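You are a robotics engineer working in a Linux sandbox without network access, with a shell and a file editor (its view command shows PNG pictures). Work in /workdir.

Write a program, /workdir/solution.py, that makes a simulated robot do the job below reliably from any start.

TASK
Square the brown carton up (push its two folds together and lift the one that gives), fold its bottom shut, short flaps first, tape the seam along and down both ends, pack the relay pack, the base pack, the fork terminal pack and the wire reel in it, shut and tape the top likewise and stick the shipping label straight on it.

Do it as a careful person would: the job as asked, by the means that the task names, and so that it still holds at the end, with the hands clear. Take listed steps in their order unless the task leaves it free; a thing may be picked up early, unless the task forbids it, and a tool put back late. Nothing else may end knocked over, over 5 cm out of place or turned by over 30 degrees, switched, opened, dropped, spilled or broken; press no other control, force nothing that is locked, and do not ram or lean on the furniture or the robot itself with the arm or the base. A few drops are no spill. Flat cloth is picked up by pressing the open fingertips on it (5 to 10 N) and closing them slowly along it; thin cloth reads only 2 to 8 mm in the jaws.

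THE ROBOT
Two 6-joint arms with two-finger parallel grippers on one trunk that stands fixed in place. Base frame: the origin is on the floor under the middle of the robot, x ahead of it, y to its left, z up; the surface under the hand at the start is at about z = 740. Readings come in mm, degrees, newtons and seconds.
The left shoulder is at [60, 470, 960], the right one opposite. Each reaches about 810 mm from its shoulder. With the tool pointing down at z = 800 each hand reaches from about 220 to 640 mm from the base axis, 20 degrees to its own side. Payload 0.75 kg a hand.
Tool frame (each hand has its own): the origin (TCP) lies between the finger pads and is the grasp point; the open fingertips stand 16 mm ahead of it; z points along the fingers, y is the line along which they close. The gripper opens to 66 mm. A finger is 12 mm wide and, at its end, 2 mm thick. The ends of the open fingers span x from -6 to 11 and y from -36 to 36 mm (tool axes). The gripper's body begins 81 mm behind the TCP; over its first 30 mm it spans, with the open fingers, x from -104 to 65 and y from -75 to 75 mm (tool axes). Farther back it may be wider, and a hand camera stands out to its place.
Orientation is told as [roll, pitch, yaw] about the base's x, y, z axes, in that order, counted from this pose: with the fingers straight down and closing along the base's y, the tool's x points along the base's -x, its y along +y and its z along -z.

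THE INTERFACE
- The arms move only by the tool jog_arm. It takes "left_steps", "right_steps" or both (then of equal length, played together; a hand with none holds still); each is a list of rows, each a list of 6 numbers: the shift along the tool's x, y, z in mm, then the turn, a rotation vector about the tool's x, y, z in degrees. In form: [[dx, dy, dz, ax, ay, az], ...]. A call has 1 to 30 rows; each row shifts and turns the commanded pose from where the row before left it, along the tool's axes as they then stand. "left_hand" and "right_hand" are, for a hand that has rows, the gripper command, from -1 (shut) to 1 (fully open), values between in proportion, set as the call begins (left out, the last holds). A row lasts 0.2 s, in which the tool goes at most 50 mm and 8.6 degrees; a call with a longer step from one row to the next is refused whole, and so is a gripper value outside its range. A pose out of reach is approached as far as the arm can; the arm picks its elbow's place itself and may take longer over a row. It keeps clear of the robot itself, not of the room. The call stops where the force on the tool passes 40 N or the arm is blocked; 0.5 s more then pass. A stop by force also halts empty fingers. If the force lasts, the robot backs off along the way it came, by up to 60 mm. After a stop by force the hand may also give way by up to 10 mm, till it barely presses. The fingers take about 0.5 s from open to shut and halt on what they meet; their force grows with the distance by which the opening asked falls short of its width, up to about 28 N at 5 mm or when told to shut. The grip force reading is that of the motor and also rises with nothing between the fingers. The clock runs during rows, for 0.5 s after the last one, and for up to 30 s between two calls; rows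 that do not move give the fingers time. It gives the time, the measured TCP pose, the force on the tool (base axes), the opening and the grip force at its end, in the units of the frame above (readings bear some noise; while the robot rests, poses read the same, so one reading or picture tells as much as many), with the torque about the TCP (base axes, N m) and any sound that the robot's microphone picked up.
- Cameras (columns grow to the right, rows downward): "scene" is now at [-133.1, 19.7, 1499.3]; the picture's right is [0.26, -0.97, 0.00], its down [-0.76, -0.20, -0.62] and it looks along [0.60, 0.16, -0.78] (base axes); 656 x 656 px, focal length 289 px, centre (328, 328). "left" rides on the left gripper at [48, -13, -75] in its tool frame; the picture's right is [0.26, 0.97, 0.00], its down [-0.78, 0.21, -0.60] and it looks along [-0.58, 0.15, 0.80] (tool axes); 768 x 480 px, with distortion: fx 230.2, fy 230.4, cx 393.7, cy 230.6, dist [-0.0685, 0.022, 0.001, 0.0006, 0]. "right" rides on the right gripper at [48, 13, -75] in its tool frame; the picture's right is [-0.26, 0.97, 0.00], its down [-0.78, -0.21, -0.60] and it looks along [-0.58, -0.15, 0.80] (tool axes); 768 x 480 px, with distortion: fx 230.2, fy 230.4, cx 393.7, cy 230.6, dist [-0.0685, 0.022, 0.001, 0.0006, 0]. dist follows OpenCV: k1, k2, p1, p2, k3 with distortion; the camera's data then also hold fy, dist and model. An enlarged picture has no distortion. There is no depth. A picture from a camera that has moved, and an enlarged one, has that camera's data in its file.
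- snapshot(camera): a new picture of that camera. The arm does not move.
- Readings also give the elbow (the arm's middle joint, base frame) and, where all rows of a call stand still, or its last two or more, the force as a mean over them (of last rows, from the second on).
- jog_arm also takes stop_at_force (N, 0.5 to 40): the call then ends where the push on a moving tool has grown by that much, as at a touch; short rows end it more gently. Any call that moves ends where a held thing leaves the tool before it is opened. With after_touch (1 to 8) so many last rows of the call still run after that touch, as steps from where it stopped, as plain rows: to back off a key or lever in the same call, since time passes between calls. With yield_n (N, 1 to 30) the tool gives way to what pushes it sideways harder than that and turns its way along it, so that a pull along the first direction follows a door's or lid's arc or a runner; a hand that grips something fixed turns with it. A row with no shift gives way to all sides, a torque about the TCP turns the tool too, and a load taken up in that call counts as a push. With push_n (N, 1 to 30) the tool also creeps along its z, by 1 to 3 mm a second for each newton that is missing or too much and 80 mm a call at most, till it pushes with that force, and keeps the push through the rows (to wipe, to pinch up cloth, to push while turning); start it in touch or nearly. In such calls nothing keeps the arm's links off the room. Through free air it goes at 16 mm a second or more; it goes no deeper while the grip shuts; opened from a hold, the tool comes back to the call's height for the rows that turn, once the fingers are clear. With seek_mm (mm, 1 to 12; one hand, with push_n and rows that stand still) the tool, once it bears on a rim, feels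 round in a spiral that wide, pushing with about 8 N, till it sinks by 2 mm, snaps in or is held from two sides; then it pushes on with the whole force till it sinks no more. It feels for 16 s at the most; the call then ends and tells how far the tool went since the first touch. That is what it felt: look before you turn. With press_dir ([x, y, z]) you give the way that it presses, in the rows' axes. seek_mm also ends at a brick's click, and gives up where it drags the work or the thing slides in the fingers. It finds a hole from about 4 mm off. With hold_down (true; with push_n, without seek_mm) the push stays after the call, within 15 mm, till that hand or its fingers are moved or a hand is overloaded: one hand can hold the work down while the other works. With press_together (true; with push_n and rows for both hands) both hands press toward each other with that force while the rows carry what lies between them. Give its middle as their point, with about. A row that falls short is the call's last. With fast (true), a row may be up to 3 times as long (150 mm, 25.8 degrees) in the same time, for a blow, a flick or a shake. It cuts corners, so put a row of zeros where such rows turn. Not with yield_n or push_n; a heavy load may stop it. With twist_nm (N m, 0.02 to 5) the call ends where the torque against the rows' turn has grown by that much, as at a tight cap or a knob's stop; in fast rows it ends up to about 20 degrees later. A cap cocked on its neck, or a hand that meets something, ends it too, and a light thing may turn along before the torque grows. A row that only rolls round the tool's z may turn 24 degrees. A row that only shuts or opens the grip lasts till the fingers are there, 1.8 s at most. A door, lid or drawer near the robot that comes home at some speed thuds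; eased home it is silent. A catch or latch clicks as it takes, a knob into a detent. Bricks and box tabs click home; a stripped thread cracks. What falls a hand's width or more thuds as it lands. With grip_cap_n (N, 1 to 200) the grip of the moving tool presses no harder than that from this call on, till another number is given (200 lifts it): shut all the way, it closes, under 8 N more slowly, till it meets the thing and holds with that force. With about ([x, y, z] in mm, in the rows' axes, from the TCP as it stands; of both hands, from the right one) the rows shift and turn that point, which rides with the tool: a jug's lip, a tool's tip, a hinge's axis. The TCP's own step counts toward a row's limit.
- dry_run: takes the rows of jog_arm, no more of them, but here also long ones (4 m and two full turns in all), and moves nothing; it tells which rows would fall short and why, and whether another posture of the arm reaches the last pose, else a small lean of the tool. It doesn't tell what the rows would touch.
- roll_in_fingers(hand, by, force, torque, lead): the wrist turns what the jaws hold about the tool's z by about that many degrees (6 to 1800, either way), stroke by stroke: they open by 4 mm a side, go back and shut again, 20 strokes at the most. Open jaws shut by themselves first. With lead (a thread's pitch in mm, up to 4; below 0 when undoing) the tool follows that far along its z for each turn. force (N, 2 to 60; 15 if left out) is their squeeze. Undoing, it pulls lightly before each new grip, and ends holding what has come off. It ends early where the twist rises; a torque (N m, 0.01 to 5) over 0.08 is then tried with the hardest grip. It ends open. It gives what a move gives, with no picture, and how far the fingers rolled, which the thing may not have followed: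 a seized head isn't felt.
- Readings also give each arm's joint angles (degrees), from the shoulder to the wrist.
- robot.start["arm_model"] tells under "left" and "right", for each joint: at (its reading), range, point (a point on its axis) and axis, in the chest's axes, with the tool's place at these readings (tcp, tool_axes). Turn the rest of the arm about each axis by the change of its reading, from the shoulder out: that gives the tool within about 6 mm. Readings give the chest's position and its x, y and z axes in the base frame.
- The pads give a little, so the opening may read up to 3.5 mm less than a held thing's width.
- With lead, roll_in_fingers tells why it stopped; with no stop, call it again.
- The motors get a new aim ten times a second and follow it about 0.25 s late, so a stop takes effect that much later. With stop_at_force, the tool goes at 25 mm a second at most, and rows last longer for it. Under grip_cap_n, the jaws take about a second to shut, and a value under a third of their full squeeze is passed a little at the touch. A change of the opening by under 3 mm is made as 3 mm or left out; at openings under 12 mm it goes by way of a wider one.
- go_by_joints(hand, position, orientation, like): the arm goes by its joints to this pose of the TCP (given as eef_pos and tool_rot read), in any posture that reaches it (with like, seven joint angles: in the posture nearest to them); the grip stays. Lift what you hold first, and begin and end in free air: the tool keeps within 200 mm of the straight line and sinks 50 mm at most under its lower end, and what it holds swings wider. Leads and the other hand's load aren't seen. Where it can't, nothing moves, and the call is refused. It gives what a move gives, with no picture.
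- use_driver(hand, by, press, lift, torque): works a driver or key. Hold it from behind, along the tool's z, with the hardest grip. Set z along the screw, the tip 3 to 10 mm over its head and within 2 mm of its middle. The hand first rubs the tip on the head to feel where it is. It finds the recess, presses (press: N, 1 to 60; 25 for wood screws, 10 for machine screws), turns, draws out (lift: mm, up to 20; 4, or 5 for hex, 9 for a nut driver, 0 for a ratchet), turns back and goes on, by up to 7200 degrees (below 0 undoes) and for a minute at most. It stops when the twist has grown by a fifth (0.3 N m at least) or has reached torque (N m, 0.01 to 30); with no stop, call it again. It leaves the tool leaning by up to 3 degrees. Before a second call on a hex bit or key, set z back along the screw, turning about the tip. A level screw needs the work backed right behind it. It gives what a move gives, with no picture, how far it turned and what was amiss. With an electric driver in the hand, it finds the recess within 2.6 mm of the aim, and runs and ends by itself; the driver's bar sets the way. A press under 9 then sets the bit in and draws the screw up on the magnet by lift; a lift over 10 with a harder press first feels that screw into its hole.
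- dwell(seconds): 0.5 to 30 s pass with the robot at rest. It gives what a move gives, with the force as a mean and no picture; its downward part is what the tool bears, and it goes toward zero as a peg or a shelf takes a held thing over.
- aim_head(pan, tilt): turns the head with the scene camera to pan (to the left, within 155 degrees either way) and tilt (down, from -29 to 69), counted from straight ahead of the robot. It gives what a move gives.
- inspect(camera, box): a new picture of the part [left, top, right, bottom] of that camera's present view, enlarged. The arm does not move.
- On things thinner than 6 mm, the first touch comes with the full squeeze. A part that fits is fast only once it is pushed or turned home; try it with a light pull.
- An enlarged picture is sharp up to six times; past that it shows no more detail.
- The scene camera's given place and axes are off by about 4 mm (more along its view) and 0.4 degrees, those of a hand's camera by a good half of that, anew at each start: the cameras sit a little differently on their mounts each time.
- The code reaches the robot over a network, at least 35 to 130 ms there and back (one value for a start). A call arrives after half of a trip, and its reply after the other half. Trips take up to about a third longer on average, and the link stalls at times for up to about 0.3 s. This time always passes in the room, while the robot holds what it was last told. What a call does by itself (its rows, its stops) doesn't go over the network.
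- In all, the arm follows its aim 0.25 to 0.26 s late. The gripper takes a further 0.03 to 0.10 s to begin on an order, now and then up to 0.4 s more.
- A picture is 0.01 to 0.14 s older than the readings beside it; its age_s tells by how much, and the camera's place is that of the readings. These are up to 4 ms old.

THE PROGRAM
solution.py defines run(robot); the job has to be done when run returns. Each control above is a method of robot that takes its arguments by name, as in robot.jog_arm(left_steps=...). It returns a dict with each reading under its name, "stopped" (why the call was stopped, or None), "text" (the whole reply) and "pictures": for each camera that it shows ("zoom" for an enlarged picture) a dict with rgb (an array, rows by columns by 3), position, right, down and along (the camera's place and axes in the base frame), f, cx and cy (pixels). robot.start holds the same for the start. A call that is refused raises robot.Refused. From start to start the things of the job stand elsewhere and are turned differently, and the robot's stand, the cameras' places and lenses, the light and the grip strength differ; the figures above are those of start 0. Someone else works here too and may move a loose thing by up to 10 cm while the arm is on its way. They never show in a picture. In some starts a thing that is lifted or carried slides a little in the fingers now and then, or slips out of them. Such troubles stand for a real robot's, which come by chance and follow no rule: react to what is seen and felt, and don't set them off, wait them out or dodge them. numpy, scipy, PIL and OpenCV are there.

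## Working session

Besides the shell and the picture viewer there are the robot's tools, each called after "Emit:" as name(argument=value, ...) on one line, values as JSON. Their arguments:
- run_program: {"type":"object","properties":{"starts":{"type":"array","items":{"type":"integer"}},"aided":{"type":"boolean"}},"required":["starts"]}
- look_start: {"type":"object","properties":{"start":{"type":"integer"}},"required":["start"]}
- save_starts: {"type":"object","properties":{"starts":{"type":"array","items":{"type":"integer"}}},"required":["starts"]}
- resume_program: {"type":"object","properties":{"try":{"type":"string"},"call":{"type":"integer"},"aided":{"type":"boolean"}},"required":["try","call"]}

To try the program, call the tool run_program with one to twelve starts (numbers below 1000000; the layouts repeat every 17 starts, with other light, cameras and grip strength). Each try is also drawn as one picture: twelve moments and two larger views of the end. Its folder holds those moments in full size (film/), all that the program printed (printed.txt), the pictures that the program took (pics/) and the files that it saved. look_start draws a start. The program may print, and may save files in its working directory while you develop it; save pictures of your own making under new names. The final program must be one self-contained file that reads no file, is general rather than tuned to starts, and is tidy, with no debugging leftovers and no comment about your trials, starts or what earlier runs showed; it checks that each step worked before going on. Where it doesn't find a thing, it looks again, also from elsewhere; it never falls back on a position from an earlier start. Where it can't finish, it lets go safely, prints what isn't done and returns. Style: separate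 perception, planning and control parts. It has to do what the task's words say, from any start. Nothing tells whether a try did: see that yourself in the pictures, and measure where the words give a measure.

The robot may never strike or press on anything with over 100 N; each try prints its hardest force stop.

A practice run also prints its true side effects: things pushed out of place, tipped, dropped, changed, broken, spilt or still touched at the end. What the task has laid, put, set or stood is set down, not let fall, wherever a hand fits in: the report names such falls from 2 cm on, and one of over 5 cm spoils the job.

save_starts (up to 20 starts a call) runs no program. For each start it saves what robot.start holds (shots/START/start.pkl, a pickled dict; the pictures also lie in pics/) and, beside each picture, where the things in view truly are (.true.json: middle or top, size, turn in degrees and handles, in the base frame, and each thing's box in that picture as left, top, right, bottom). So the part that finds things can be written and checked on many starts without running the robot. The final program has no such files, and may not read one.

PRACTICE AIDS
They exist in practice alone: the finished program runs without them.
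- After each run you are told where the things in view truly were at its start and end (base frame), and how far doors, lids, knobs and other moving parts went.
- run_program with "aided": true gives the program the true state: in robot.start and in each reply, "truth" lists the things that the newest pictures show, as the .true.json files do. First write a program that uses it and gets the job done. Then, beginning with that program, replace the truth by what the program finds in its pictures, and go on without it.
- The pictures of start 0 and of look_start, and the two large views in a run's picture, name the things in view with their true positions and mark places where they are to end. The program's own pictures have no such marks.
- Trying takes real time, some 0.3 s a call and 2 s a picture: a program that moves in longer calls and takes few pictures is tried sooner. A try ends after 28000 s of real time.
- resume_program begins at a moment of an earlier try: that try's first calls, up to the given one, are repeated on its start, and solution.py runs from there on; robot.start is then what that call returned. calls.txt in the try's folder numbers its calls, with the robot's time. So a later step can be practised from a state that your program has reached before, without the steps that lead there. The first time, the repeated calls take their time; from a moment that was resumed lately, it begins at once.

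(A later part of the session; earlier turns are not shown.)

Emit:
run_program(starts=[229,240,241,242,243,244,245,246,247,248,249,250], aided=true)

```text
start 229: the program ran to its end; ended at 1407 s after 602 calls; force stops 0; side effects: none; picture: runs/120_start229/film.png
truly, at the start (base frame, mm): brown carton middle [481.0, -288.0, 742.0], turned -61.0 degrees; relay pack middle [367.0, -64.0, 759.0], turned -46.0 degrees; brown carton inside top [442.0, -309.0, 818.0], turned -61.0 degrees; base pack middle [334.0, 59.0, 757.0], turned 152.0 degrees; fork terminal pack middle [491.0, -82.0, 755.0], turned -110.0 degrees; wire reel middle [426.0, 81.0, 758.0], turned -173.0 degrees; shipping label middle [606.0, -61.0, 815.0], turned -92.0 degrees; brown carton left bottom flap middle [390.0, -298.0, 748.0], turned to 0.0 degrees (shut 90.0, open 0.0); brown carton front bottom flap middle [403.0, -331.0, 742.0], turned to 0.0 degrees (shut 90.0, open 0.0); brown carton left wall middle [464.0, -257.0, 748.0], turned to 2.0 degrees (shut 90.0, open 0.0); brown carton back bottom flap middle [475.0, -462.0, 751.0], turned to 0.0 degrees (shut 90.0, open 0.0); brown carton left top flap middle [539.0, -216.0, 748.0], turned to 0.0 degrees (shut 90.0, open 0.0); brown carton front top flap middle [559.0, -245.0, 742.0], turned to 0.0 degrees (shut 90.0, open 0.0); brown carton back wall middle [553.0, -419.0, 751.0], turned to 178.0 degrees (shut 90.0, open 0.0); brown carton back top flap middle [631.0, -376.0, 751.0], turned to -0.0 degrees (shut 90.0, open 0.0); label feeder middle [632.0, -61.0, 777.0], turned -92.0 degrees
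truly, at the end (base frame, mm): brown carton middle [327.0, -160.0, 792.0], turned 155.0 degrees; fork terminal pack middle [377.0, -65.0, 797.0], turned -25.0 degrees; wire reel middle [342.0, -126.0, 800.0], turned 73.0 degrees; shipping label middle [372.0, -62.0, 845.0], turned -115.0 degrees; red tape gun middle [506.0, -658.0, 769.0], turned 11.0 degrees
truly, parts that move: brown carton left bottom flap turns from 90 (shut) to 0 (open) degrees: 0 at the start, 0 to 153.6 on the way, 89.7 at the end; brown carton front bottom flap turns from 90 (shut) to 0 (open) degrees: 0 at the start, -1.3 to 90.7 on the way, 90 at the end; brown carton left wall turns from 90 (shut) to 0 (open) degrees: 2 at the start, 2 to 135 on the way, 89.7 at the end; brown carton back bottom flap turns from 90 (shut) to 0 (open) degrees: 0 at the start, -1.3 to 90.7 on the way, 90 at the end; brown carton left top flap turns from 90 (shut) to 0 (open) degrees: 0 at the start, -0.7 to 139 on the way, 90.3 at the end; brown carton front top flap turns from 90 (shut) to 0 (open) degrees: 0 at the start, -72.7 to 90.4 on the way, 90.3 at the end; brown carton back wall turns from 90 (shut) to 0 (open) degrees: 178 at the start, 45 to 178 on the way, 90.3 at the end; brown carton back top flap turns from 90 (shut) to 0 (open) degrees: -0 at the start, -72.3 to 90.4 on the way, 90.3 at the end
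setback 380 something slipped from the fingers pack:2369 move:1720 follow:1689
DONE
0:0, 1:80,91,104,117,131,144, 2:150,158,169, 3:170,204, 4:205,216, 5:217,238, 6:239,253, 7:254, 8:270,334, 9:337, 10:350,370, 11:371,384,401, 12:403,419, 13:421,438, 14:440,456, 15:458,474, 16:475,489, 17:490, 18:505,567, 19:570, 20:591, end 602 1435s

start 240: the program ran to its end; ended at 1384 s after 586 calls; force stops 0; side effects: none; picture: runs/120_start240/film.png
truly, at the start (base frame, mm): brown carton middle [450.0, -225.0, 742.0], turned -90.0 degrees; relay pack middle [348.0, -65.0, 759.0], turned -176.0 degrees; brown carton inside top [405.0, -225.0, 818.0], turned -90.0 degrees; base pack middle [324.0, 39.0, 757.0], turned 8.0 degrees; fork terminal pack middle [480.0, 166.0, 755.0], turned 121.0 degrees; wire reel middle [430.0, 78.0, 758.0], turned 77.0 degrees; shipping label middle [580.0, 10.0, 815.0], turned -90.0 degrees; brown carton left bottom flap middle [365.0, -190.0, 748.0], turned to 0.0 degrees (shut 90.0, open 0.0); brown carton front bottom flap middle [361.0, -225.0, 742.0], turned to 0.0 degrees (shut 90.0, open 0.0); brown carton left wall middle [450.0, -190.0, 748.0], turned to 2.0 degrees (shut 90.0, open 0.0); brown carton back bottom flap middle [361.0, -375.0, 751.0], turned to 0.0 degrees (shut 90.0, open 0.0); brown carton back wall middle [450.0, -375.0, 751.0], turned to 178.0 degrees (shut 90.0, open 0.0); brown carton left top flap middle [535.0, -190.0, 748.0], turned to 0.0 degrees (shut 90.0, open 0.0); label feeder middle [606.0, 10.0, 777.0], turned -90.0 degrees; brown carton front top flap middle [539.0, -225.0, 742.0], turned to 0.0 degrees (shut 90.0, open 0.0); brown carton back top flap middle [539.0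, -375.0, 751.0], turned to 0.0 degrees (shut 90.0, open 0.0)
truly, at the end (base frame, mm): brown carton middle [358.0, -116.0, 792.0], turned 161.0 degrees; fork terminal pack middle [387.0, -19.0, 796.0], turned -19.0 degrees; wire reel middle [366.0, -82.0, 800.0], turned -32.0 degrees; shipping label middle [386.0, -20.0, 845.0], turned -110.0 degrees; red tape gun middle [471.0, -619.0, 769.0], turned 10.0 degrees
truly, parts that move: brown carton left bottom flap turns from 90 (shut) to 0 (open) degrees: 0 at the start, 0 to 155.4 on the way, 89.7 at the end; brown carton front bottom flap turns from 90 (shut) to 0 (open) degrees: 0 at the start, -1.2 to 90.6 on the way, 90 at the end; brown carton left wall turns from 90 (shut) to 0 (open) degrees: 2 at the start, 2 to 135 on the way, 87.4 at the end; brown carton back bottom flap turns from 90 (shut) to 0 (open) degrees: 0 at the start, -1.3 to 90.5 on the way, 90 at the end; brown carton back wall turns from 90 (shut) to 0 (open) degrees: 178 at the start, 45 to 178 on the way, 92.6 at the end; brown carton left top flap turns from 90 (shut) to 0 (open) degrees: 0 at the start, 0 to 138.9 on the way, 90 at the end; brown carton front top flap turns from 90 (shut) to 0 (open) degrees: 0 at the start, -71.9 to 90.3 on the way, 90.2 at the end; brown carton back top flap turns from 90 (shut) to 0 (open) degrees: 0 at the start, -72.8 to 90.3 on the way, 90.3 at the end
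setback 365 the relay pack was moved pack:2368 take_item:2016
DONE
0:0, 1:80,93,108,119,132, 2:138,146,157, 3:158,194, 4:195,207, 5:208,228, 6:229,244, 7:245, 8:261,320, 9:323, 10:337,357, 11:358,369,386, 12:388,405, 13:407,423, 14:425,441, 15:443,459, 16:460,473, 17:474, 18:489,551, 19:554, 20:575, end 586 1396s

start 241: the program ran to its end; ended at 1779 s after 777 calls; force stops 0; side effects: none; picture: runs/120_start241/film.png
truly, at the start (base frame, mm): brown carton middle [380.0, -163.0, 742.0], turned -78.0 degrees; relay pack middle [371.0, 99.0, 759.0], turned 137.0 degrees; brown carton inside top [336.0, -173.0, 818.0], turned -78.0 degrees; base pack middle [404.0, 235.0, 757.0], turned -19.0 degrees; fork terminal pack middle [476.0, 25.0, 755.0], turned -6.0 degrees; wire reel middle [504.0, 302.0, 758.0], turned -151.0 degrees; shipping label middle [600.0, 140.0, 815.0], turned -70.0 degrees; brown carton left wall middle [373.0, -129.0, 748.0], turned to 2.0 degrees (shut 90.0, open 0.0); brown carton left bottom flap middle [289.0, -147.0, 748.0], turned to 0.0 degrees (shut 90.0, open 0.0); brown carton front bottom flap middle [293.0, -182.0, 742.0], turned to 0.0 degrees (shut 90.0, open 0.0); brown carton back wall middle [411.0, -310.0, 751.0], turned to 178.0 degrees (shut 90.0, open 0.0); brown carton back bottom flap middle [324.0, -329.0, 751.0], turned to 0.0 degrees (shut 90.0, open 0.0); brown carton left top flap middle [456.0, -111.0, 748.0], turned to 0.0 degrees (shut 90.0, open 0.0); brown carton front top flap middle [467.0, -145.0, 742.0], turned to 0.0 degrees (shut 90.0, open 0.0); brown carton back top flap middle [498.0, -292.0, 751.0], turned to 0.0 degrees (shut 90.0, open 0.0); label feeder middle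 [624.0, 149.0, 777.0], turned -70.0 degrees
truly, at the end (base frame, mm): brown carton middle [340.0, -130.0, 792.0], turned 159.0 degrees; relay pack middle [340.0, -53.0, 765.0], turned -18.0 degrees; base pack middle [403.0, -81.0, 765.0], turned 160.0 degrees; fork terminal pack middle [379.0, -33.0, 796.0], turned -21.0 degrees; wire reel middle [350.0, -97.0, 800.0], turned 96.0 degrees; shipping label middle [381.0, -30.0, 845.0], turned -109.0 degrees; red tape gun middle [535.0, -513.0, 769.0], turned -9.0 degrees
truly, parts that move: brown carton left wall turns from 90 (shut) to 0 (open) degrees: 2 at the start, 2 to 135 on the way, 90.6 at the end; brown carton left bottom flap turns from 90 (shut) to 0 (open) degrees: 0 at the start, 0 to 154.3 on the way, 89.7 at the end; brown carton front bottom flap turns from 90 (shut) to 0 (open) degrees: 0 at the start, -1.2 to 91 on the way, 90 at the end; brown carton back wall turns from 90 (shut) to 0 (open) degrees: 178 at the start, 45 to 178 on the way, 89.4 at the end; brown carton back bottom flap turns from 90 (shut) to 0 (open) degrees: 0 at the start, -1.4 to 90.8 on the way, 90 at the end; brown carton left top flap turns from 90 (shut) to 0 (open) degrees: 0 at the start, 0 to 138.9 on the way, 91.3 at the end; brown carton front top flap turns from 90 (shut) to 0 (open) degrees: 0 at the start, -73.9 to 90.7 on the way, 90.4 at the end; brown carton back top flap turns from 90 (shut) to 0 (open) degrees: 0 at the start, -72.9 to 90.6 on the way, 90.4 at the end
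setback 436 something slipped from the fingers pack:2369 move:1720 follow:1689
setback 466 the fork terminal pack was moved pack:2368 take_item:2016
DONE
0:0, 1:82,94,106,119,130, 2:136,146, 3:147,182, 4:183,196, 5:197,217, 6:218,232, 7:233, 8:248,307,369, 9:372, 10:384,404, 11:405,424, 12:426,440,457, 13:459,470,489, 14:491,507, 15:509,525, 16:526,540, 17:541, 18:557,619,683,745, 19:748, 20:766, end 777 1947s

start 242: the program ran to its end; ended at 1562 s after 673 calls; force stops 0; side effects: none; picture: runs/120_start242/film.png
truly, at the start (base frame, mm): brown carton middle [414.0, -238.0, 742.0], turned -99.0 degrees; relay pack middle [636.0, -118.0, 759.0], turned 175.0 degrees; brown carton inside top [370.0, -230.0, 818.0], turned -99.0 degrees; base pack middle [348.0, 24.0, 757.0], turned -43.0 degrees; fork terminal pack middle [461.0, -66.0, 755.0], turned -109.0 degrees; wire reel middle [461.0, 164.0, 758.0], turned -27.0 degrees; shipping label middle [587.0, 10.0, 815.0], turned -91.0 degrees; brown carton left wall middle [419.0, -203.0, 748.0], turned to 2.0 degrees (shut 90.0, open 0.0); brown carton back wall middle [389.0, -386.0, 751.0], turned to 178.0 degrees (shut 90.0, open 0.0); brown carton left bottom flap middle [336.0, -189.0, 748.0], turned to 0.0 degrees (shut 90.0, open 0.0); brown carton front bottom flap middle [326.0, -223.0, 742.0], turned to 0.0 degrees (shut 90.0, open 0.0); brown carton left top flap middle [503.0, -217.0, 748.0], turned to 0.0 degrees (shut 90.0, open 0.0); brown carton front top flap middle [501.0, -252.0, 742.0], turned to 0.0 degrees (shut 90.0, open 0.0); brown carton back bottom flap middle [301.0, -371.0, 751.0], turned to 0.0 degrees (shut 90.0, open 0.0); brown carton back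 top flap middle [477.0, -400.0, 751.0], turned to 0.0 degrees (shut 90.0, open 0.0); label feeder middle [613.0, 10.0, 777.0], turned -91.0 degrees
truly, at the end (base frame, mm): brown carton middle [351.0, -136.0, 792.0], turned 160.0 degrees; relay pack middle [347.0, -63.0, 765.0], turned 160.0 degrees; fork terminal pack middle [390.0, -42.0, 797.0], turned 162.0 degrees; wire reel middle [362.0, -100.0, 800.0], turned -134.0 degrees; shipping label middle [389.0, -32.0, 845.0], turned -108.0 degrees
truly, parts that move: brown carton left wall turns from 90 (shut) to 0 (open) degrees: 2 at the start, 2 to 135 on the way, 89.2 at the end; brown carton back wall turns from 90 (shut) to 0 (open) degrees: 178 at the start, 45 to 178 on the way, 90.8 at the end; brown carton left bottom flap turns from 90 (shut) to 0 (open) degrees: 0 at the start, 0 to 154.2 on the way, 89.7 at the end; brown carton front bottom flap turns from 90 (shut) to 0 (open) degrees: 0 at the start, -1.1 to 90.6 on the way, 90 at the end; brown carton left top flap turns from 90 (shut) to 0 (open) degrees: 0 at the start, -1.1 to 138.8 on the way, 90.9 at the end; brown carton front top flap turns from 90 (shut) to 0 (open) degrees: 0 at the start, -72.1 to 90.5 on the way, 90.4 at the end; brown carton back bottom flap turns from 90 (shut) to 0 (open) degrees: 0 at the start, -1.2 to 90.4 on the way, 90 at the end; brown carton back top flap turns from 90 (shut) to 0 (open) degrees: 0 at the start, -72.1 to 90.4 on the way, 90.4 at the end
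setback 87 the wire reel is not between the fingers make_room:2032 take_item:2018 take:1789
setback 137 the fork terminal pack was moved make_room:2032 take_item:2016
setback 426 the relay pack is not between the fingers pack:2368 take_item:2018 take:1789
setback 438 the relay pack is not between the fingers pack:2368 take_item:2018 take:1789
setback 453 the relay pack is not between the fingers pack:2368 take_item:2018 take:1789
DONE
0:0, 1:80,91,103,115,129,141,154,167,179,193, 2:199,207,218, 3:219,255, 4:256,268, 5:269,289, 6:290,304, 7:305, 8:321,379, 9:382, 10:397,417, 11:418,430,442,457,475, 12:477,493, 13:495,511, 14:513,530, 15:532,548, 16:549,562, 17:563, 18:579,640, 19:643, 20:662, end 673 1552s

start 243: the program ran to its end; ended at 1346 s after 582 calls; force stops 0; side effects: none; picture: runs/120_start243/film.png
truly, at the start (base frame, mm): brown carton middle [371.0, -149.0, 742.0], turned -62.0 degrees; relay pack middle [320.0, 43.0, 759.0], turned -92.0 degrees; brown carton inside top [331.0, -170.0, 818.0], turned -62.0 degrees; base pack middle [367.0, 136.0, 757.0], turned 168.0 degrees; fork terminal pack middle [442.0, 239.0, 755.0], turned 129.0 degrees; wire reel middle [551.0, 165.0, 758.0], turned -110.0 degrees; shipping label middle [545.0, 12.0, 815.0], turned -111.0 degrees; brown carton back wall middle [440.0, -282.0, 751.0], turned to 178.0 degrees (shut 90.0, open 0.0); brown carton back bottom flap middle [361.0, -323.0, 751.0], turned to 0.0 degrees (shut 90.0, open 0.0); brown carton back top flap middle [519.0, -241.0, 751.0], turned to 0.0 degrees (shut 90.0, open 0.0); brown carton left wall middle [355.0, -118.0, 748.0], turned to 2.0 degrees (shut 90.0, open 0.0); brown carton front bottom flap middle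 [292.0, -190.0, 742.0], turned to 0.0 degrees (shut 90.0, open 0.0); brown carton left bottom flap middle [279.0, -157.0, 748.0], turned to 0.0 degrees (shut 90.0, open 0.0); brown carton front top flap middle [450.0, -108.0, 742.0], turned to 0.0 degrees (shut 90.0, open 0.0); brown carton left top flap middle [430.0, -79.0, 748.0], turned to 0.0 degrees (shut 90.0, open 0.0); label feeder middle [569.0, 3.0, 777.0], turned -111.0 degrees
truly, at the end (base frame, mm): brown carton middle [304.0, -139.0, 792.0], turned 160.0 degrees; base pack middle [371.0, -83.0, 765.0], turned -20.0 degrees; fork terminal pack middle [346.0, -34.0, 797.0], turned -20.0 degrees; wire reel middle [319.0, -97.0, 800.0], turned 140.0 degrees; shipping label middle [340.0, -39.0, 845.0], turned -110.0 degrees; red tape gun middle [411.0, -619.0, 769.0], turned 8.0 degrees
truly, parts that move: brown carton back wall turns from 90 (shut) to 0 (open) degrees: 178 at the start, 45 to 178 on the way, 90.5 at the end; brown carton back bottom flap turns from 90 (shut) to 0 (open) degrees: 0 at the start, -1.4 to 90.5 on the way, 90 at the end; brown carton back top flap turns from 90 (shut) to 0 (open) degrees: 0 at the start, -73.1 to 89.8 on the way, 89.8 at the end; brown carton left wall turns from 90 (shut) to 0 (open) degrees: 2 at the start, 2 to 135 on the way, 89.5 at the end; brown carton front bottom flap turns from 90 (shut) to 0 (open) degrees: 0 at the start, -1.4 to 90.6 on the way, 90 at the end; brown carton left bottom flap turns from 90 (shut) to 0 (open) degrees: 0 at the start, 0 to 151.5 on the way, 89.7 at the end; brown carton front top flap turns from 90 (shut) to 0 (open) degrees: 0 at the start, -72.2 to 90.5 on the way, 90.3 at the end; brown carton left top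 flap turns from 90 (shut) to 0 (open) degrees: 0 at the start, -1.1 to 138.7 on the way, 90 at the end
DONE
0:0, 1:82,94,106,120,132, 2:138,151,162, 3:163,198, 4:199,212, 5:213,234, 6:235,248, 7:249, 8:264,323, 9:326, 10:338,358, 11:359,378, 12:380,396, 13:398,413, 14:421,438, 15:440,456, 16:457,471, 17:472, 18:487,546, 19:549, 20:571, end 582 1413s

start 244: the program ran to its end; ended at 1382 s after 590 calls; force stops 0; side effects: none; picture: runs/120_start244/film.png
truly, at the start (base frame, mm): relay pack middle [360.0, 26.0, 759.0], turned 49.0 degrees; brown carton inside top [458.0, -202.0, 818.0], turned -120.0 degrees; base pack middle [394.0, 216.0, 757.0], turned 76.0 degrees; fork terminal pack middle [479.0, 27.0, 755.0], turned 42.0 degrees; wire reel middle [345.0, -131.0, 758.0], turned 85.0 degrees; shipping label middle [596.0, 54.0, 815.0], turned -84.0 degrees; brown carton back bottom flap middle [345.0, -310.0, 751.0], turned to 0.0 degrees (shut 90.0, open 0.0); brown carton back wall middle [423.0, -354.0, 751.0], turned to 178.0 degrees (shut 90.0, open 0.0); brown carton right bottom flap middle [331.0, -343.0, 744.0], turned to -0.0 degrees (shut 90.0, open 0.0); brown carton front bottom flap middle [420.0, -180.0, 742.0], turned to 0.0 degrees (shut 90.0, open 0.0); brown carton left bottom flap middle [440.0, -152.0, 748.0], turned to 0.0 degrees (shut 90.0, open 0.0); brown carton left wall middle [514.0, -194.0, 748.0], turned to 2.0 degrees (shut 90.0, open 0.0); brown carton back top flap middle [500.0, -399.0, 751.0], turned to 0.0 degrees (shut 90.0, open 0.0); brown carton front top flap middle [574.0, -268.0, 742.0], turned to 0.0 degrees (shut 90.0, open 0.0); brown carton left top flap middle [588.0,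 -236.0, 748.0], turned to 0.0 degrees (shut 90.0, open 0.0); carton leaflet middle [784.0, -253.0, 873.0], turned -97.0 degrees
truly, at the end (base frame, mm): brown carton middle [351.0, -138.0, 792.0], turned 161.0 degrees; relay pack middle [348.0, -56.0, 765.0], turned -17.0 degrees; base pack middle [416.0, -82.0, 765.0], turned -19.0 degrees; fork terminal pack middle [390.0, -35.0, 797.0], turned -19.0 degrees; shipping label middle [385.0, -35.0, 845.0], turned -109.0 degrees; red tape gun middle [543.0, -594.0, 769.0], turned -11.0 degrees
truly, parts that move: brown carton back bottom flap turns from 90 (shut) to 0 (open) degrees: 0 at the start, -1.3 to 90.6 on the way, 90 at the end; brown carton back wall turns from 90 (shut) to 0 (open) degrees: 178 at the start, 45 to 178 on the way, 90.6 at the end; brown carton right bottom flap turns from 90 (shut) to 0 (open) degrees: -0 at the start, -0 to 155.4 on the way, 89.7 at the end; brown carton front bottom flap turns from 90 (shut) to 0 (open) degrees: 0 at the start, -1.2 to 90.7 on the way, 90 at the end; brown carton left bottom flap turns from 90 (shut) to 0 (open) degrees: 0 at the start, 0 to 154.6 on the way, 89.7 at the end; brown carton left wall turns from 90 (shut) to 0 (open) degrees: 2 at the start, 2 to 135 on the way, 89.4 at the end; brown carton back top flap turns from 90 (shut) to 0 (open) degrees: 0 at the start, -72.9 to 90.5 on the way, 90.4 at the end; brown carton front top flap turns from 90 (shut) to 0 (open) degrees: 0 at the start, -73.2 to 90.5 on the way, 90.4 at the end
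DONE
0:0, 1:82,93,105,117,130, 2:136,144,151,162, 3:163,198, 4:199,211, 5:212,232, 6:233,247, 7:248, 8:265,331, 9:334, 10:346,366, 11:367,387, 12:389,406, 13:408,423, 14:425,443, 15:445,461, 16:462,476, 17:477, 18:493,555, 19:558, 20:579, end 590 1446s

start 245: the program ran to its end; ended at 1343 s after 566 calls; force stops 0; side effects: none; picture: runs/120_start245/film.png
truly, at the start (base frame, mm): relay pack middle [383.0, 140.0, 759.0], turned 131.0 degrees; brown carton inside top [280.0, -126.0, 818.0], turned -88.0 degrees; base pack middle [336.0, 267.0, 757.0], turned 167.0 degrees; fork terminal pack middle [437.0, 27.0, 755.0], turned 140.0 degrees; wire reel middle [543.0, 228.0, 758.0], turned 165.0 degrees; shipping label middle [563.0, 89.0, 815.0], turned -82.0 degrees; brown carton left wall middle [324.0, -89.0, 748.0], turned to 2.0 degrees (shut 90.0, open 0.0); brown carton left bottom flap middle [239.0, -92.0, 748.0], turned to 0.0 degrees (shut 90.0, open 0.0); brown carton back wall middle [331.0, -274.0, 751.0], turned to 178.0 degrees (shut 90.0, open 0.0); brown carton front bottom flap middle [236.0, -128.0, 742.0], turned to 0.0 degrees (shut 90.0, open 0.0); brown carton back bottom flap middle [242.0, -277.0, 751.0], turned to 0.0 degrees (shut 90.0, open 0.0); brown carton left top flap middle [408.0, -86.0, 748.0], turned to 0.0 degrees (shut 90.0, open 0.0); brown carton front top flap middle [414.0, -121.0, 742.0], turned to 0.0 degrees (shut 90.0, open 0.0); brown carton back top flap middle [419.0, -271.0, 751.0], turned to 0.0 degrees (shut 90.0, open 0.0)
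truly, at the end (base frame, mm): brown carton middle [301.0, -133.0, 792.0], turned 160.0 degrees; relay pack middle [300.0, -55.0, 765.0], turned -18.0 degrees; base pack middle [367.0, -82.0, 765.0], turned -18.0 degrees; fork terminal pack middle [341.0, -35.0, 797.0], turned -21.0 degrees; wire reel middle [313.0, -96.0, 800.0], turned 58.0 degrees; shipping label middle [336.0, -33.0, 845.0], turned -111.0 degrees; red tape gun middle [443.0, -511.0, 769.0], turned -7.0 degrees
truly, parts that move: brown carton left wall turns from 90 (shut) to 0 (open) degrees: 2 at the start, 2 to 135 on the way, 90.3 at the end; brown carton left bottom flap turns from 90 (shut) to 0 (open) degrees: 0 at the start, 0 to 153.2 on the way, 89.7 at the end; brown carton back wall turns from 90 (shut) to 0 (open) degrees: 178 at the start, 45 to 178 on the way, 89.7 at the end; brown carton front bottom flap turns from 90 (shut) to 0 (open) degrees: 0 at the start, -1.4 to 90.7 on the way, 90 at the end; brown carton back bottom flap turns from 90 (shut) to 0 (open) degrees: 0 at the start, -1 to 90.6 on the way, 90 at the end; brown carton left top flap turns from 90 (shut) to 0 (open) degrees: 0 at the start, -1.2 to 138.7 on the way, 90.8 at the end; brown carton front top flap turns from 90 (shut) to 0 (open) degrees: 0 at the start, -72.8 to 90.5 on the way, 90.4 at the end; brown carton back top flap turns from 90 (shut) to 0 (open) degrees: 0 at the start, -73.3 to 90.5 on the way, 90.4 at the end
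DONE
0:0, 1:82,96,109,124,137, 2:143,153, 3:154,189, 4:190,201, 5:202,223, 6:224,238, 7:239, 8:255,312, 9:315, 10:328,348, 11:349,366, 12:368,386, 13:388,403, 14:405,421, 15:423,439, 16:440,453, 17:454, 18:471,533, 19:536, 20:555, end 566 1393s

start 246: the program ran to its end; ended at 1460 s after 606 calls; force stops 0; side effects: none; picture: runs/120_start246/film.png
truly, at the start (base frame, mm): brown carton middle [481.0, -288.0, 742.0], turned -61.0 degrees; relay pack middle [367.0, -64.0, 759.0], turned -46.0 degrees; brown carton inside top [442.0, -309.0, 818.0], turned -61.0 degrees; base pack middle [334.0, 59.0, 757.0], turned 152.0 degrees; fork terminal pack middle [491.0, -82.0, 755.0], turned -110.0 degrees; wire reel middle [426.0, 81.0, 758.0], turned -173.0 degrees; shipping label middle [606.0, -61.0, 815.0], turned -92.0 degrees; brown carton left bottom flap middle [390.0, -298.0, 748.0], turned to 0.0 degrees (shut 90.0, open 0.0); brown carton front bottom flap middle [403.0, -331.0, 742.0], turned to 0.0 degrees (shut 90.0, open 0.0); brown carton left wall middle [464.0, -257.0, 748.0], turned to 2.0 degrees (shut 90.0, open 0.0); brown carton back bottom flap middle [475.0, -462.0, 751.0], turned to 0.0 degrees (shut 90.0, open 0.0); brown carton left top flap middle [539.0, -216.0, 748.0], turned to 0.0 degrees (shut 90.0, open 0.0); brown carton front top flap middle [559.0, -245.0, 742.0], turned to 0.0 degrees (shut 90.0, open 0.0); brown carton back wall middle [553.0, -419.0, 751.0], turned to 178.0 degrees (shut 90.0, open 0.0); label feeder middle [632.0, -62.0, 777.0], turned -92.0 degrees; brown carton back top flap middle [631.0, -377.0, 751.0], turned to -0.0 degrees (shut 90.0, open 0.0)
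truly, at the end (base frame, mm): brown carton middle [335.0, -164.0, 792.0], turned 156.0 degrees; base pack middle [400.0, -117.0, 765.0], turned -23.0 degrees; fork terminal pack middle [377.0, -70.0, 797.0], turned -23.0 degrees; wire reel middle [347.0, -127.0, 800.0], turned 76.0 degrees; shipping label middle [380.0, -66.0, 845.0], turned -113.0 degrees; red tape gun middle [500.0, -660.0, 769.0], turned 12.0 degrees
truly, parts that move: brown carton left bottom flap turns from 90 (shut) to 0 (open) degrees: 0 at the start, 0 to 153.4 on the way, 89.7 at the end; brown carton front bottom flap turns from 90 (shut) to 0 (open) degrees: 0 at the start, -1.2 to 90.6 on the way, 90 at the end; brown carton left wall turns from 90 (shut) to 0 (open) degrees: 2 at the start, 2 to 135 on the way, 89.5 at the end; brown carton back bottom flap turns from 90 (shut) to 0 (open) degrees: 0 at the start, -1.2 to 90.5 on the way, 90 at the end; brown carton left top flap turns from 90 (shut) to 0 (open) degrees: 0 at the start, -0.1 to 138.8 on the way, 92.6 at the end; brown carton front top flap turns from 90 (shut) to 0 (open) degrees: 0 at the start, -72.5 to 90.6 on the way, 90.5 at the end; brown carton back wall turns from 90 (shut) to 0 (open) degrees: 178 at the start, 45 to 178 on the way, 90.5 at the end; brown carton back top flap turns from 90 (shut) to 0 (open) degrees: -0 at the start, -71.8 to 90.6 on the way, 90.5 at the end
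setback 427 something slipped from the fingers pack:2369 move:1720 follow:1689
DONE
0:0, 1:81,93,105,119,132,145, 2:151,159,170, 3:171,207, 4:208,219, 5:220,241, 6:242,256, 7:257, 8:273,338, 9:341, 10:354,374, 11:375,396, 12:398,413, 13:415,431,449, 14:451,467, 15:469,485, 16:486,500, 17:501, 18:516,572, 19:575, 20:594, end 605 1496s

start 247: the program ran to its end; ended at 1396 s after 581 calls; force stops 0; side effects: none; picture: runs/120_start247/film.png
truly, at the start (base frame, mm): brown carton middle [319.0, -131.0, 742.0], turned -85.0 degrees; relay pack middle [319.0, 125.0, 759.0], turned 112.0 degrees; brown carton inside top [275.0, -135.0, 818.0], turned -85.0 degrees; base pack middle [349.0, 268.0, 757.0], turned -25.0 degrees; fork terminal pack middle [437.0, 69.0, 755.0], turned -109.0 degrees; wire reel middle [583.0, -3.0, 758.0], turned -156.0 degrees; shipping label middle [556.0, 141.0, 815.0], turned -88.0 degrees; brown carton left wall middle [316.0, -96.0, 748.0], turned to 2.0 degrees (shut 90.0, open 0.0); label feeder middle [582.0, 142.0, 777.0], turned -88.0 degrees; brown carton left bottom flap middle [231.0, -104.0, 748.0], turned to 0.0 degrees (shut 90.0, open 0.0); brown carton left top flap middle [400.0, -88.0, 748.0], turned to 0.0 degrees (shut 90.0, open 0.0); brown carton front bottom flap middle [231.0, -139.0, 742.0], turned to 0.0 degrees (shut 90.0, open 0.0); brown carton front top flap middle [407.0, -122.0, 742.0], turned to 0.0 degrees (shut 90.0, open 0.0); brown carton back wall middle [333.0, -280.0, 751.0], turned to 178.0 degrees (shut 90.0, open 0.0); brown carton back bottom flap middle [245.0, -288.0, 751.0], turned to 0.0 degrees (shut 90.0, open 0.0); brown carton back top flap middle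 [422.0, -271.0, 751.0], turned to 0.0 degrees (shut 90.0, open 0.0)
truly, at the end (base frame, mm): brown carton middle [312.0, -130.0, 792.0], turned 161.0 degrees; base pack middle [372.0, -76.0, 765.0], turned 162.0 degrees; fork terminal pack middle [343.0, -33.0, 796.0], turned 162.0 degrees; wire reel middle [318.0, -97.0, 800.0], turned 127.0 degrees; shipping label middle [347.0, -31.0, 845.0], turned -108.0 degrees; red tape gun middle [427.0, -566.0, 769.0], turned 25.0 degrees
truly, parts that move: brown carton left wall turns from 90 (shut) to 0 (open) degrees: 2 at the start, 2 to 135 on the way, 89.1 at the end; brown carton left bottom flap turns from 90 (shut) to 0 (open) degrees: 0 at the start, 0 to 153.3 on the way, 89.7 at the end; brown carton left top flap turns from 90 (shut) to 0 (open) degrees: 0 at the start, -1.2 to 138.9 on the way, 90.8 at the end; brown carton front bottom flap turns from 90 (shut) to 0 (open) degrees: 0 at the start, -1.3 to 90.4 on the way, 90 at the end; brown carton front top flap turns from 90 (shut) to 0 (open) degrees: 0 at the start, -72.7 to 90.5 on the way, 90.3 at the end; brown carton back wall turns from 90 (shut) to 0 (open) degrees: 178 at the start, 45 to 178 on the way, 90.9 at the end; brown carton back bottom flap turns from 90 (shut) to 0 (open) degrees: 0 at the start, -1.4 to 90.4 on the way, 90 at the end; brown carton back top flap turns from 90 (shut) to 0 (open) degrees: 0 at the start, -74.3 to 90.4 on the way, 90.4 at the end
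DONE
0:0, 1:82,93,106,118,133,146, 2:152,162, 3:163,201, 4:202,214, 5:215,235, 6:236,251, 7:252, 8:268,329, 9:332, 10:345,365, 11:366,382, 12:384,404, 13:406,427, 14:429,444, 15:446,462, 16:463,476, 17:477, 18:492,548, 19:551, 20:570, end 581 1422s

start 248: the program ran to its end; ended at 1289 s after 550 calls; force stops 0; side effects: none; picture: runs/120_start248/film.png
truly, at the start (base frame, mm): brown carton middle [475.0, -16.0, 742.0], turned -96.0 degrees; relay pack middle [403.0, 147.0, 759.0], turned -83.0 degrees; brown carton inside top [430.0, -11.0, 818.0], turned -96.0 degrees; base pack middle [348.0, 294.0, 757.0], turned -166.0 degrees; fork terminal pack middle [436.0, 254.0, 755.0], turned -13.0 degrees; wire reel middle [490.0, 353.0, 758.0], turned 61.0 degrees; shipping label middle [575.0, 216.0, 815.0], turned -96.0 degrees; brown carton back bottom flap middle [371.0, -156.0, 751.0], turned to 0.0 degrees (shut 90.0, open 0.0); brown carton front bottom flap middle [386.0, -6.0, 742.0], turned to 0.0 degrees (shut 90.0, open 0.0); brown carton left bottom flap middle [394.0, 28.0, 748.0], turned to 0.0 degrees (shut 90.0, open 0.0); brown carton back wall middle [459.0, -165.0, 751.0], turned to 178.0 degrees (shut 90.0, open 0.0); brown carton left wall middle [479.0, 19.0, 748.0], turned to 2.0 degrees (shut 90.0, open 0.0); brown carton back top flap middle [547.0, -174.0, 751.0], turned to 0.0 degrees (shut 90.0, open 0.0); brown carton front top flap middle [563.0, -25.0, 742.0], turned to 0.0 degrees (shut 90.0, open 0.0); brown carton left top flap middle [563.0, 10.0, 748.0], turned to 0.0 degrees (shut 90.0, open 0.0); label feeder middle [601.0, 214.0, 777.0], turned -96.0 degrees
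truly, at the end (base frame, mm): brown carton middle [347.0, -131.0, 792.0], turned 160.0 degrees; relay pack middle [343.0, -61.0, 765.0], turned 162.0 degrees; base pack middle [408.0, -81.0, 765.0], turned 160.0 degrees; fork terminal pack middle [383.0, -33.0, 796.0], turned 160.0 degrees; wire reel middle [358.0, -94.0, 800.0], turned -47.0 degrees; shipping label middle [388.0, -30.0, 845.0], turned -108.0 degrees; red tape gun middle [467.0, -422.0, 769.0], turned 3.0 degrees
truly, parts that move: brown carton back bottom flap turns from 90 (shut) to 0 (open) degrees: 0 at the start, -1.5 to 91 on the way, 90 at the end; brown carton front bottom flap turns from 90 (shut) to 0 (open) degrees: 0 at the start, -1.2 to 91.1 on the way, 90 at the end; brown carton left bottom flap turns from 90 (shut) to 0 (open) degrees: 0 at the start, 0 to 154 on the way, 89.7 at the end; brown carton back wall turns from 90 (shut) to 0 (open) degrees: 178 at the start, 45 to 178 on the way, 90.1 at the end; brown carton left wall turns from 90 (shut) to 0 (open) degrees: 2 at the start, 2 to 135 on the way, 89.9 at the end; brown carton back top flap turns from 90 (shut) to 0 (open) degrees: 0 at the start, -72.9 to 90.6 on the way, 90.5 at the end; brown carton front top flap turns from 90 (shut) to 0 (open) degrees: 0 at the start, -72.8 to 90.6 on the way, 90.5 at the end; brown carton left top flap turns from 90 (shut) to 0 (open) degrees: 0 at the start, -0.4 to 138.9 on the way, 92.9 at the end
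DONE
0:0, 1:82,95,107,121, 2:127,137, 3:138,173, 4:174,185, 5:186,206, 6:207,221, 7:222, 8:238,297, 9:300, 10:312,332, 11:333,351, 12:353,368, 13:370,385, 14:387,408, 15:410,426, 16:427,441, 17:442, 18:458,518, 19:521, 20:539, end 550 1380s

start 249: the program ran to its end; ended at 1495 s after 636 calls; force stops 0; side effects: none; picture: runs/120_start249/film.png
truly, at the start (base frame, mm): brown carton middle [383.0, -163.0, 742.0], turned -88.0 degrees; relay pack middle [385.0, 180.0, 759.0], turned -170.0 degrees; brown carton inside top [338.0, -165.0, 818.0], turned -88.0 degrees; base pack middle [305.0, 193.0, 757.0], turned -1.0 degrees; fork terminal pack middle [342.0, 51.0, 755.0], turned -112.0 degrees; wire reel middle [492.0, 17.0, 758.0], turned 99.0 degrees; shipping label middle [509.0, 136.0, 815.0], turned -75.0 degrees; label feeder middle [534.0, 143.0, 777.0], turned -75.0 degrees; brown carton left wall middle [382.0, -128.0, 748.0], turned to 2.0 degrees (shut 90.0, open 0.0); brown carton back wall middle [387.0, -313.0, 751.0], turned to 178.0 degrees (shut 90.0, open 0.0); brown carton front bottom flap middle [294.0, -166.0, 742.0], turned to 0.0 degrees (shut 90.0, open 0.0); brown carton left bottom flap middle [297.0, -131.0, 748.0], turned to 0.0 degrees (shut 90.0, open 0.0); brown carton back bottom flap middle [298.0, -316.0, 751.0], turned to 0.0 degrees (shut 90.0, open 0.0); brown carton front top flap middle [472.0, -161.0, 742.0], turned to 0.0 degrees (shut 90.0, open 0.0); brown carton left top flap middle [467.0, -126.0, 748.0], turned to 0.0 degrees (shut 90.0, open 0.0); brown carton back top flap middle [476.0, -311.0, 751.0], turned to 0.0 degrees (shut 90.0, open 0.0)
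truly, at the end (base frame, mm): brown carton middle [306.0, -134.0, 792.0], turned 160.0 degrees; relay pack middle [303.0, -57.0, 765.0], turned 162.0 degrees; base pack middle [372.0, -77.0, 765.0], turned 161.0 degrees; wire reel middle [319.0, -94.0, 800.0], turned 80.0 degrees; shipping label middle [345.0, -33.0, 846.0], turned -110.0 degrees; red tape gun middle [514.0, -608.0, 769.0], turned 13.0 degrees
truly, parts that move: brown carton left wall turns from 90 (shut) to 0 (open) degrees: 2 at the start, 2 to 135 on the way, 89.3 at the end; brown carton back wall turns from 90 (shut) to 0 (open) degrees: 178 at the start, 45 to 178 on the way, 90.7 at the end; brown carton front bottom flap turns from 90 (shut) to 0 (open) degrees: 0 at the start, -1.5 to 90.5 on the way, 90 at the end; brown carton left bottom flap turns from 90 (shut) to 0 (open) degrees: 0 at the start, 0 to 153 on the way, 89.7 at the end; brown carton back bottom flap turns from 90 (shut) to 0 (open) degrees: 0 at the start, -1.5 to 90.4 on the way, 90 at the end; brown carton front top flap turns from 90 (shut) to 0 (open) degrees: 0 at the start, -72.9 to 90.5 on the way, 90.3 at the end; brown carton left top flap turns from 90 (shut) to 0 (open) degrees: 0 at the start, -1 to 138.9 on the way, 90 at the end; brown carton back top flap turns from 90 (shut) to 0 (open) degrees: 0 at the start, -73.9 to 89.5 on the way, 89.5 at the end
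DONE
0:0, 1:82,94,108,120,135, 2:141,151, 3:152,186, 4:187,198, 5:199,220, 6:221,237, 7:238, 8:254,318,389, 9:392, 10:404,424, 11:425,443, 12:445,460, 13:462,477, 14:479,496, 15:498,514, 16:515,528, 17:529, 18:545,605, 19:608, 20:625, end 636 1567s

start 250: the program ran to its end; ended at 1424 s after 618 calls; force stops 0; side effects: none; picture: runs/120_start250/film.png
truly, at the start (base frame, mm): brown carton middle [362.0, -249.0, 742.0], turned -81.0 degrees; relay pack middle [332.0, -56.0, 759.0], turned -85.0 degrees; brown carton inside top [318.0, -256.0, 818.0], turned -81.0 degrees; base pack middle [356.0, 39.0, 757.0], turned -93.0 degrees; fork terminal pack middle [455.0, -35.0, 755.0], turned -87.0 degrees; wire reel middle [327.0, 144.0, 758.0], turned 130.0 degrees; shipping label middle [527.0, 74.0, 815.0], turned -89.0 degrees; label feeder middle [553.0, 74.0, 777.0], turned -89.0 degrees; brown carton back wall middle [384.0, -397.0, 751.0], turned to 178.0 degrees (shut 90.0, open 0.0); brown carton back bottom flap middle [296.0, -411.0, 751.0], turned to 0.0 degrees (shut 90.0, open 0.0); brown carton back top flap middle [472.0, -384.0, 751.0], turned to 0.0 degrees (shut 90.0, open 0.0); brown carton left wall middle [357.0, -215.0, 748.0], turned to 2.0 degrees (shut 90.0, open 0.0); brown carton front bottom flap middle [274.0, -263.0, 742.0], turned to 0.0 degrees (shut 90.0, open 0.0); brown carton left bottom flap middle [273.0, -227.0, 748.0], turned to 0.0 degrees (shut 90.0, open 0.0); brown carton front top flap middle [450.0, -236.0, 742.0], turned to 0.0 degrees (shut 90.0, open 0.0); brown carton left top flap middle [440.0, -202.0, 748.0], turned to 0.0 degrees (shut 90.0, open 0.0)
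truly, at the end (base frame, mm): brown carton middle [309.0, -130.0, 792.0], turned 161.0 degrees; relay pack middle [308.0, -53.0, 765.0], turned -19.0 degrees; base pack middle [368.0, -79.0, 765.0], turned 161.0 degrees; fork terminal pack middle [342.0, -34.0, 796.0], turned -19.0 degrees; wire reel middle [317.0, -96.0, 800.0], turned 26.0 degrees; shipping label middle [344.0, -28.0, 845.0], turned -108.0 degrees; red tape gun middle [442.0, -629.0, 769.0], turned -9.0 degrees
truly, parts that move: brown carton back wall turns from 90 (shut) to 0 (open) degrees: 178 at the start, 45 to 178 on the way, 90.3 at the end; brown carton back bottom flap turns from 90 (shut) to 0 (open) degrees: 0 at the start, -1.4 to 90.9 on the way, 90 at the end; brown carton back top flap turns from 90 (shut) to 0 (open) degrees: 0 at the start, -73.3 to 90.6 on the way, 90.6 at the end; brown carton left wall turns from 90 (shut) to 0 (open) degrees: 2 at the start, 2 to 135 on the way, 89.7 at the end; brown carton front bottom flap turns from 90 (shut) to 0 (open) degrees: 0 at the start, -1.4 to 90.9 on the way, 90 at the end; brown carton left bottom flap turns from 90 (shut) to 0 (open) degrees: 0 at the start, 0 to 154.7 on the way, 89.7 at the end; brown carton front top flap turns from 90 (shut) to 0 (open) degrees: 0 at the start, -73.6 to 90.7 on the way, 90.5 at the end; brown carton left top flap turns from 90 (shut) to 0 (open) degrees: 0 at the start, 0 to 138.9 on the way, 93.5 at the end
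setback 98 the base pack was moved make_room:2032 take_item:2016
setback 126 something slipped from the fingers make_room:2033 move:1720 follow:1689
setback 419 something slipped from the fingers pack:2369 move:1720 follow:1689
DONE
0:0, 1:80,92,102,116,130,141,156,170, 2:176,183,194, 3:195,227, 4:228,240, 5:241,261, 6:262,276, 7:277, 8:294,353, 9:356, 10:369,389, 11:390,408, 12:410,423,439, 13:441,458, 14:460,476, 15:478,494, 16:495,509, 17:510, 18:526,585, 19:588, 20:607, end 618 1477s
```

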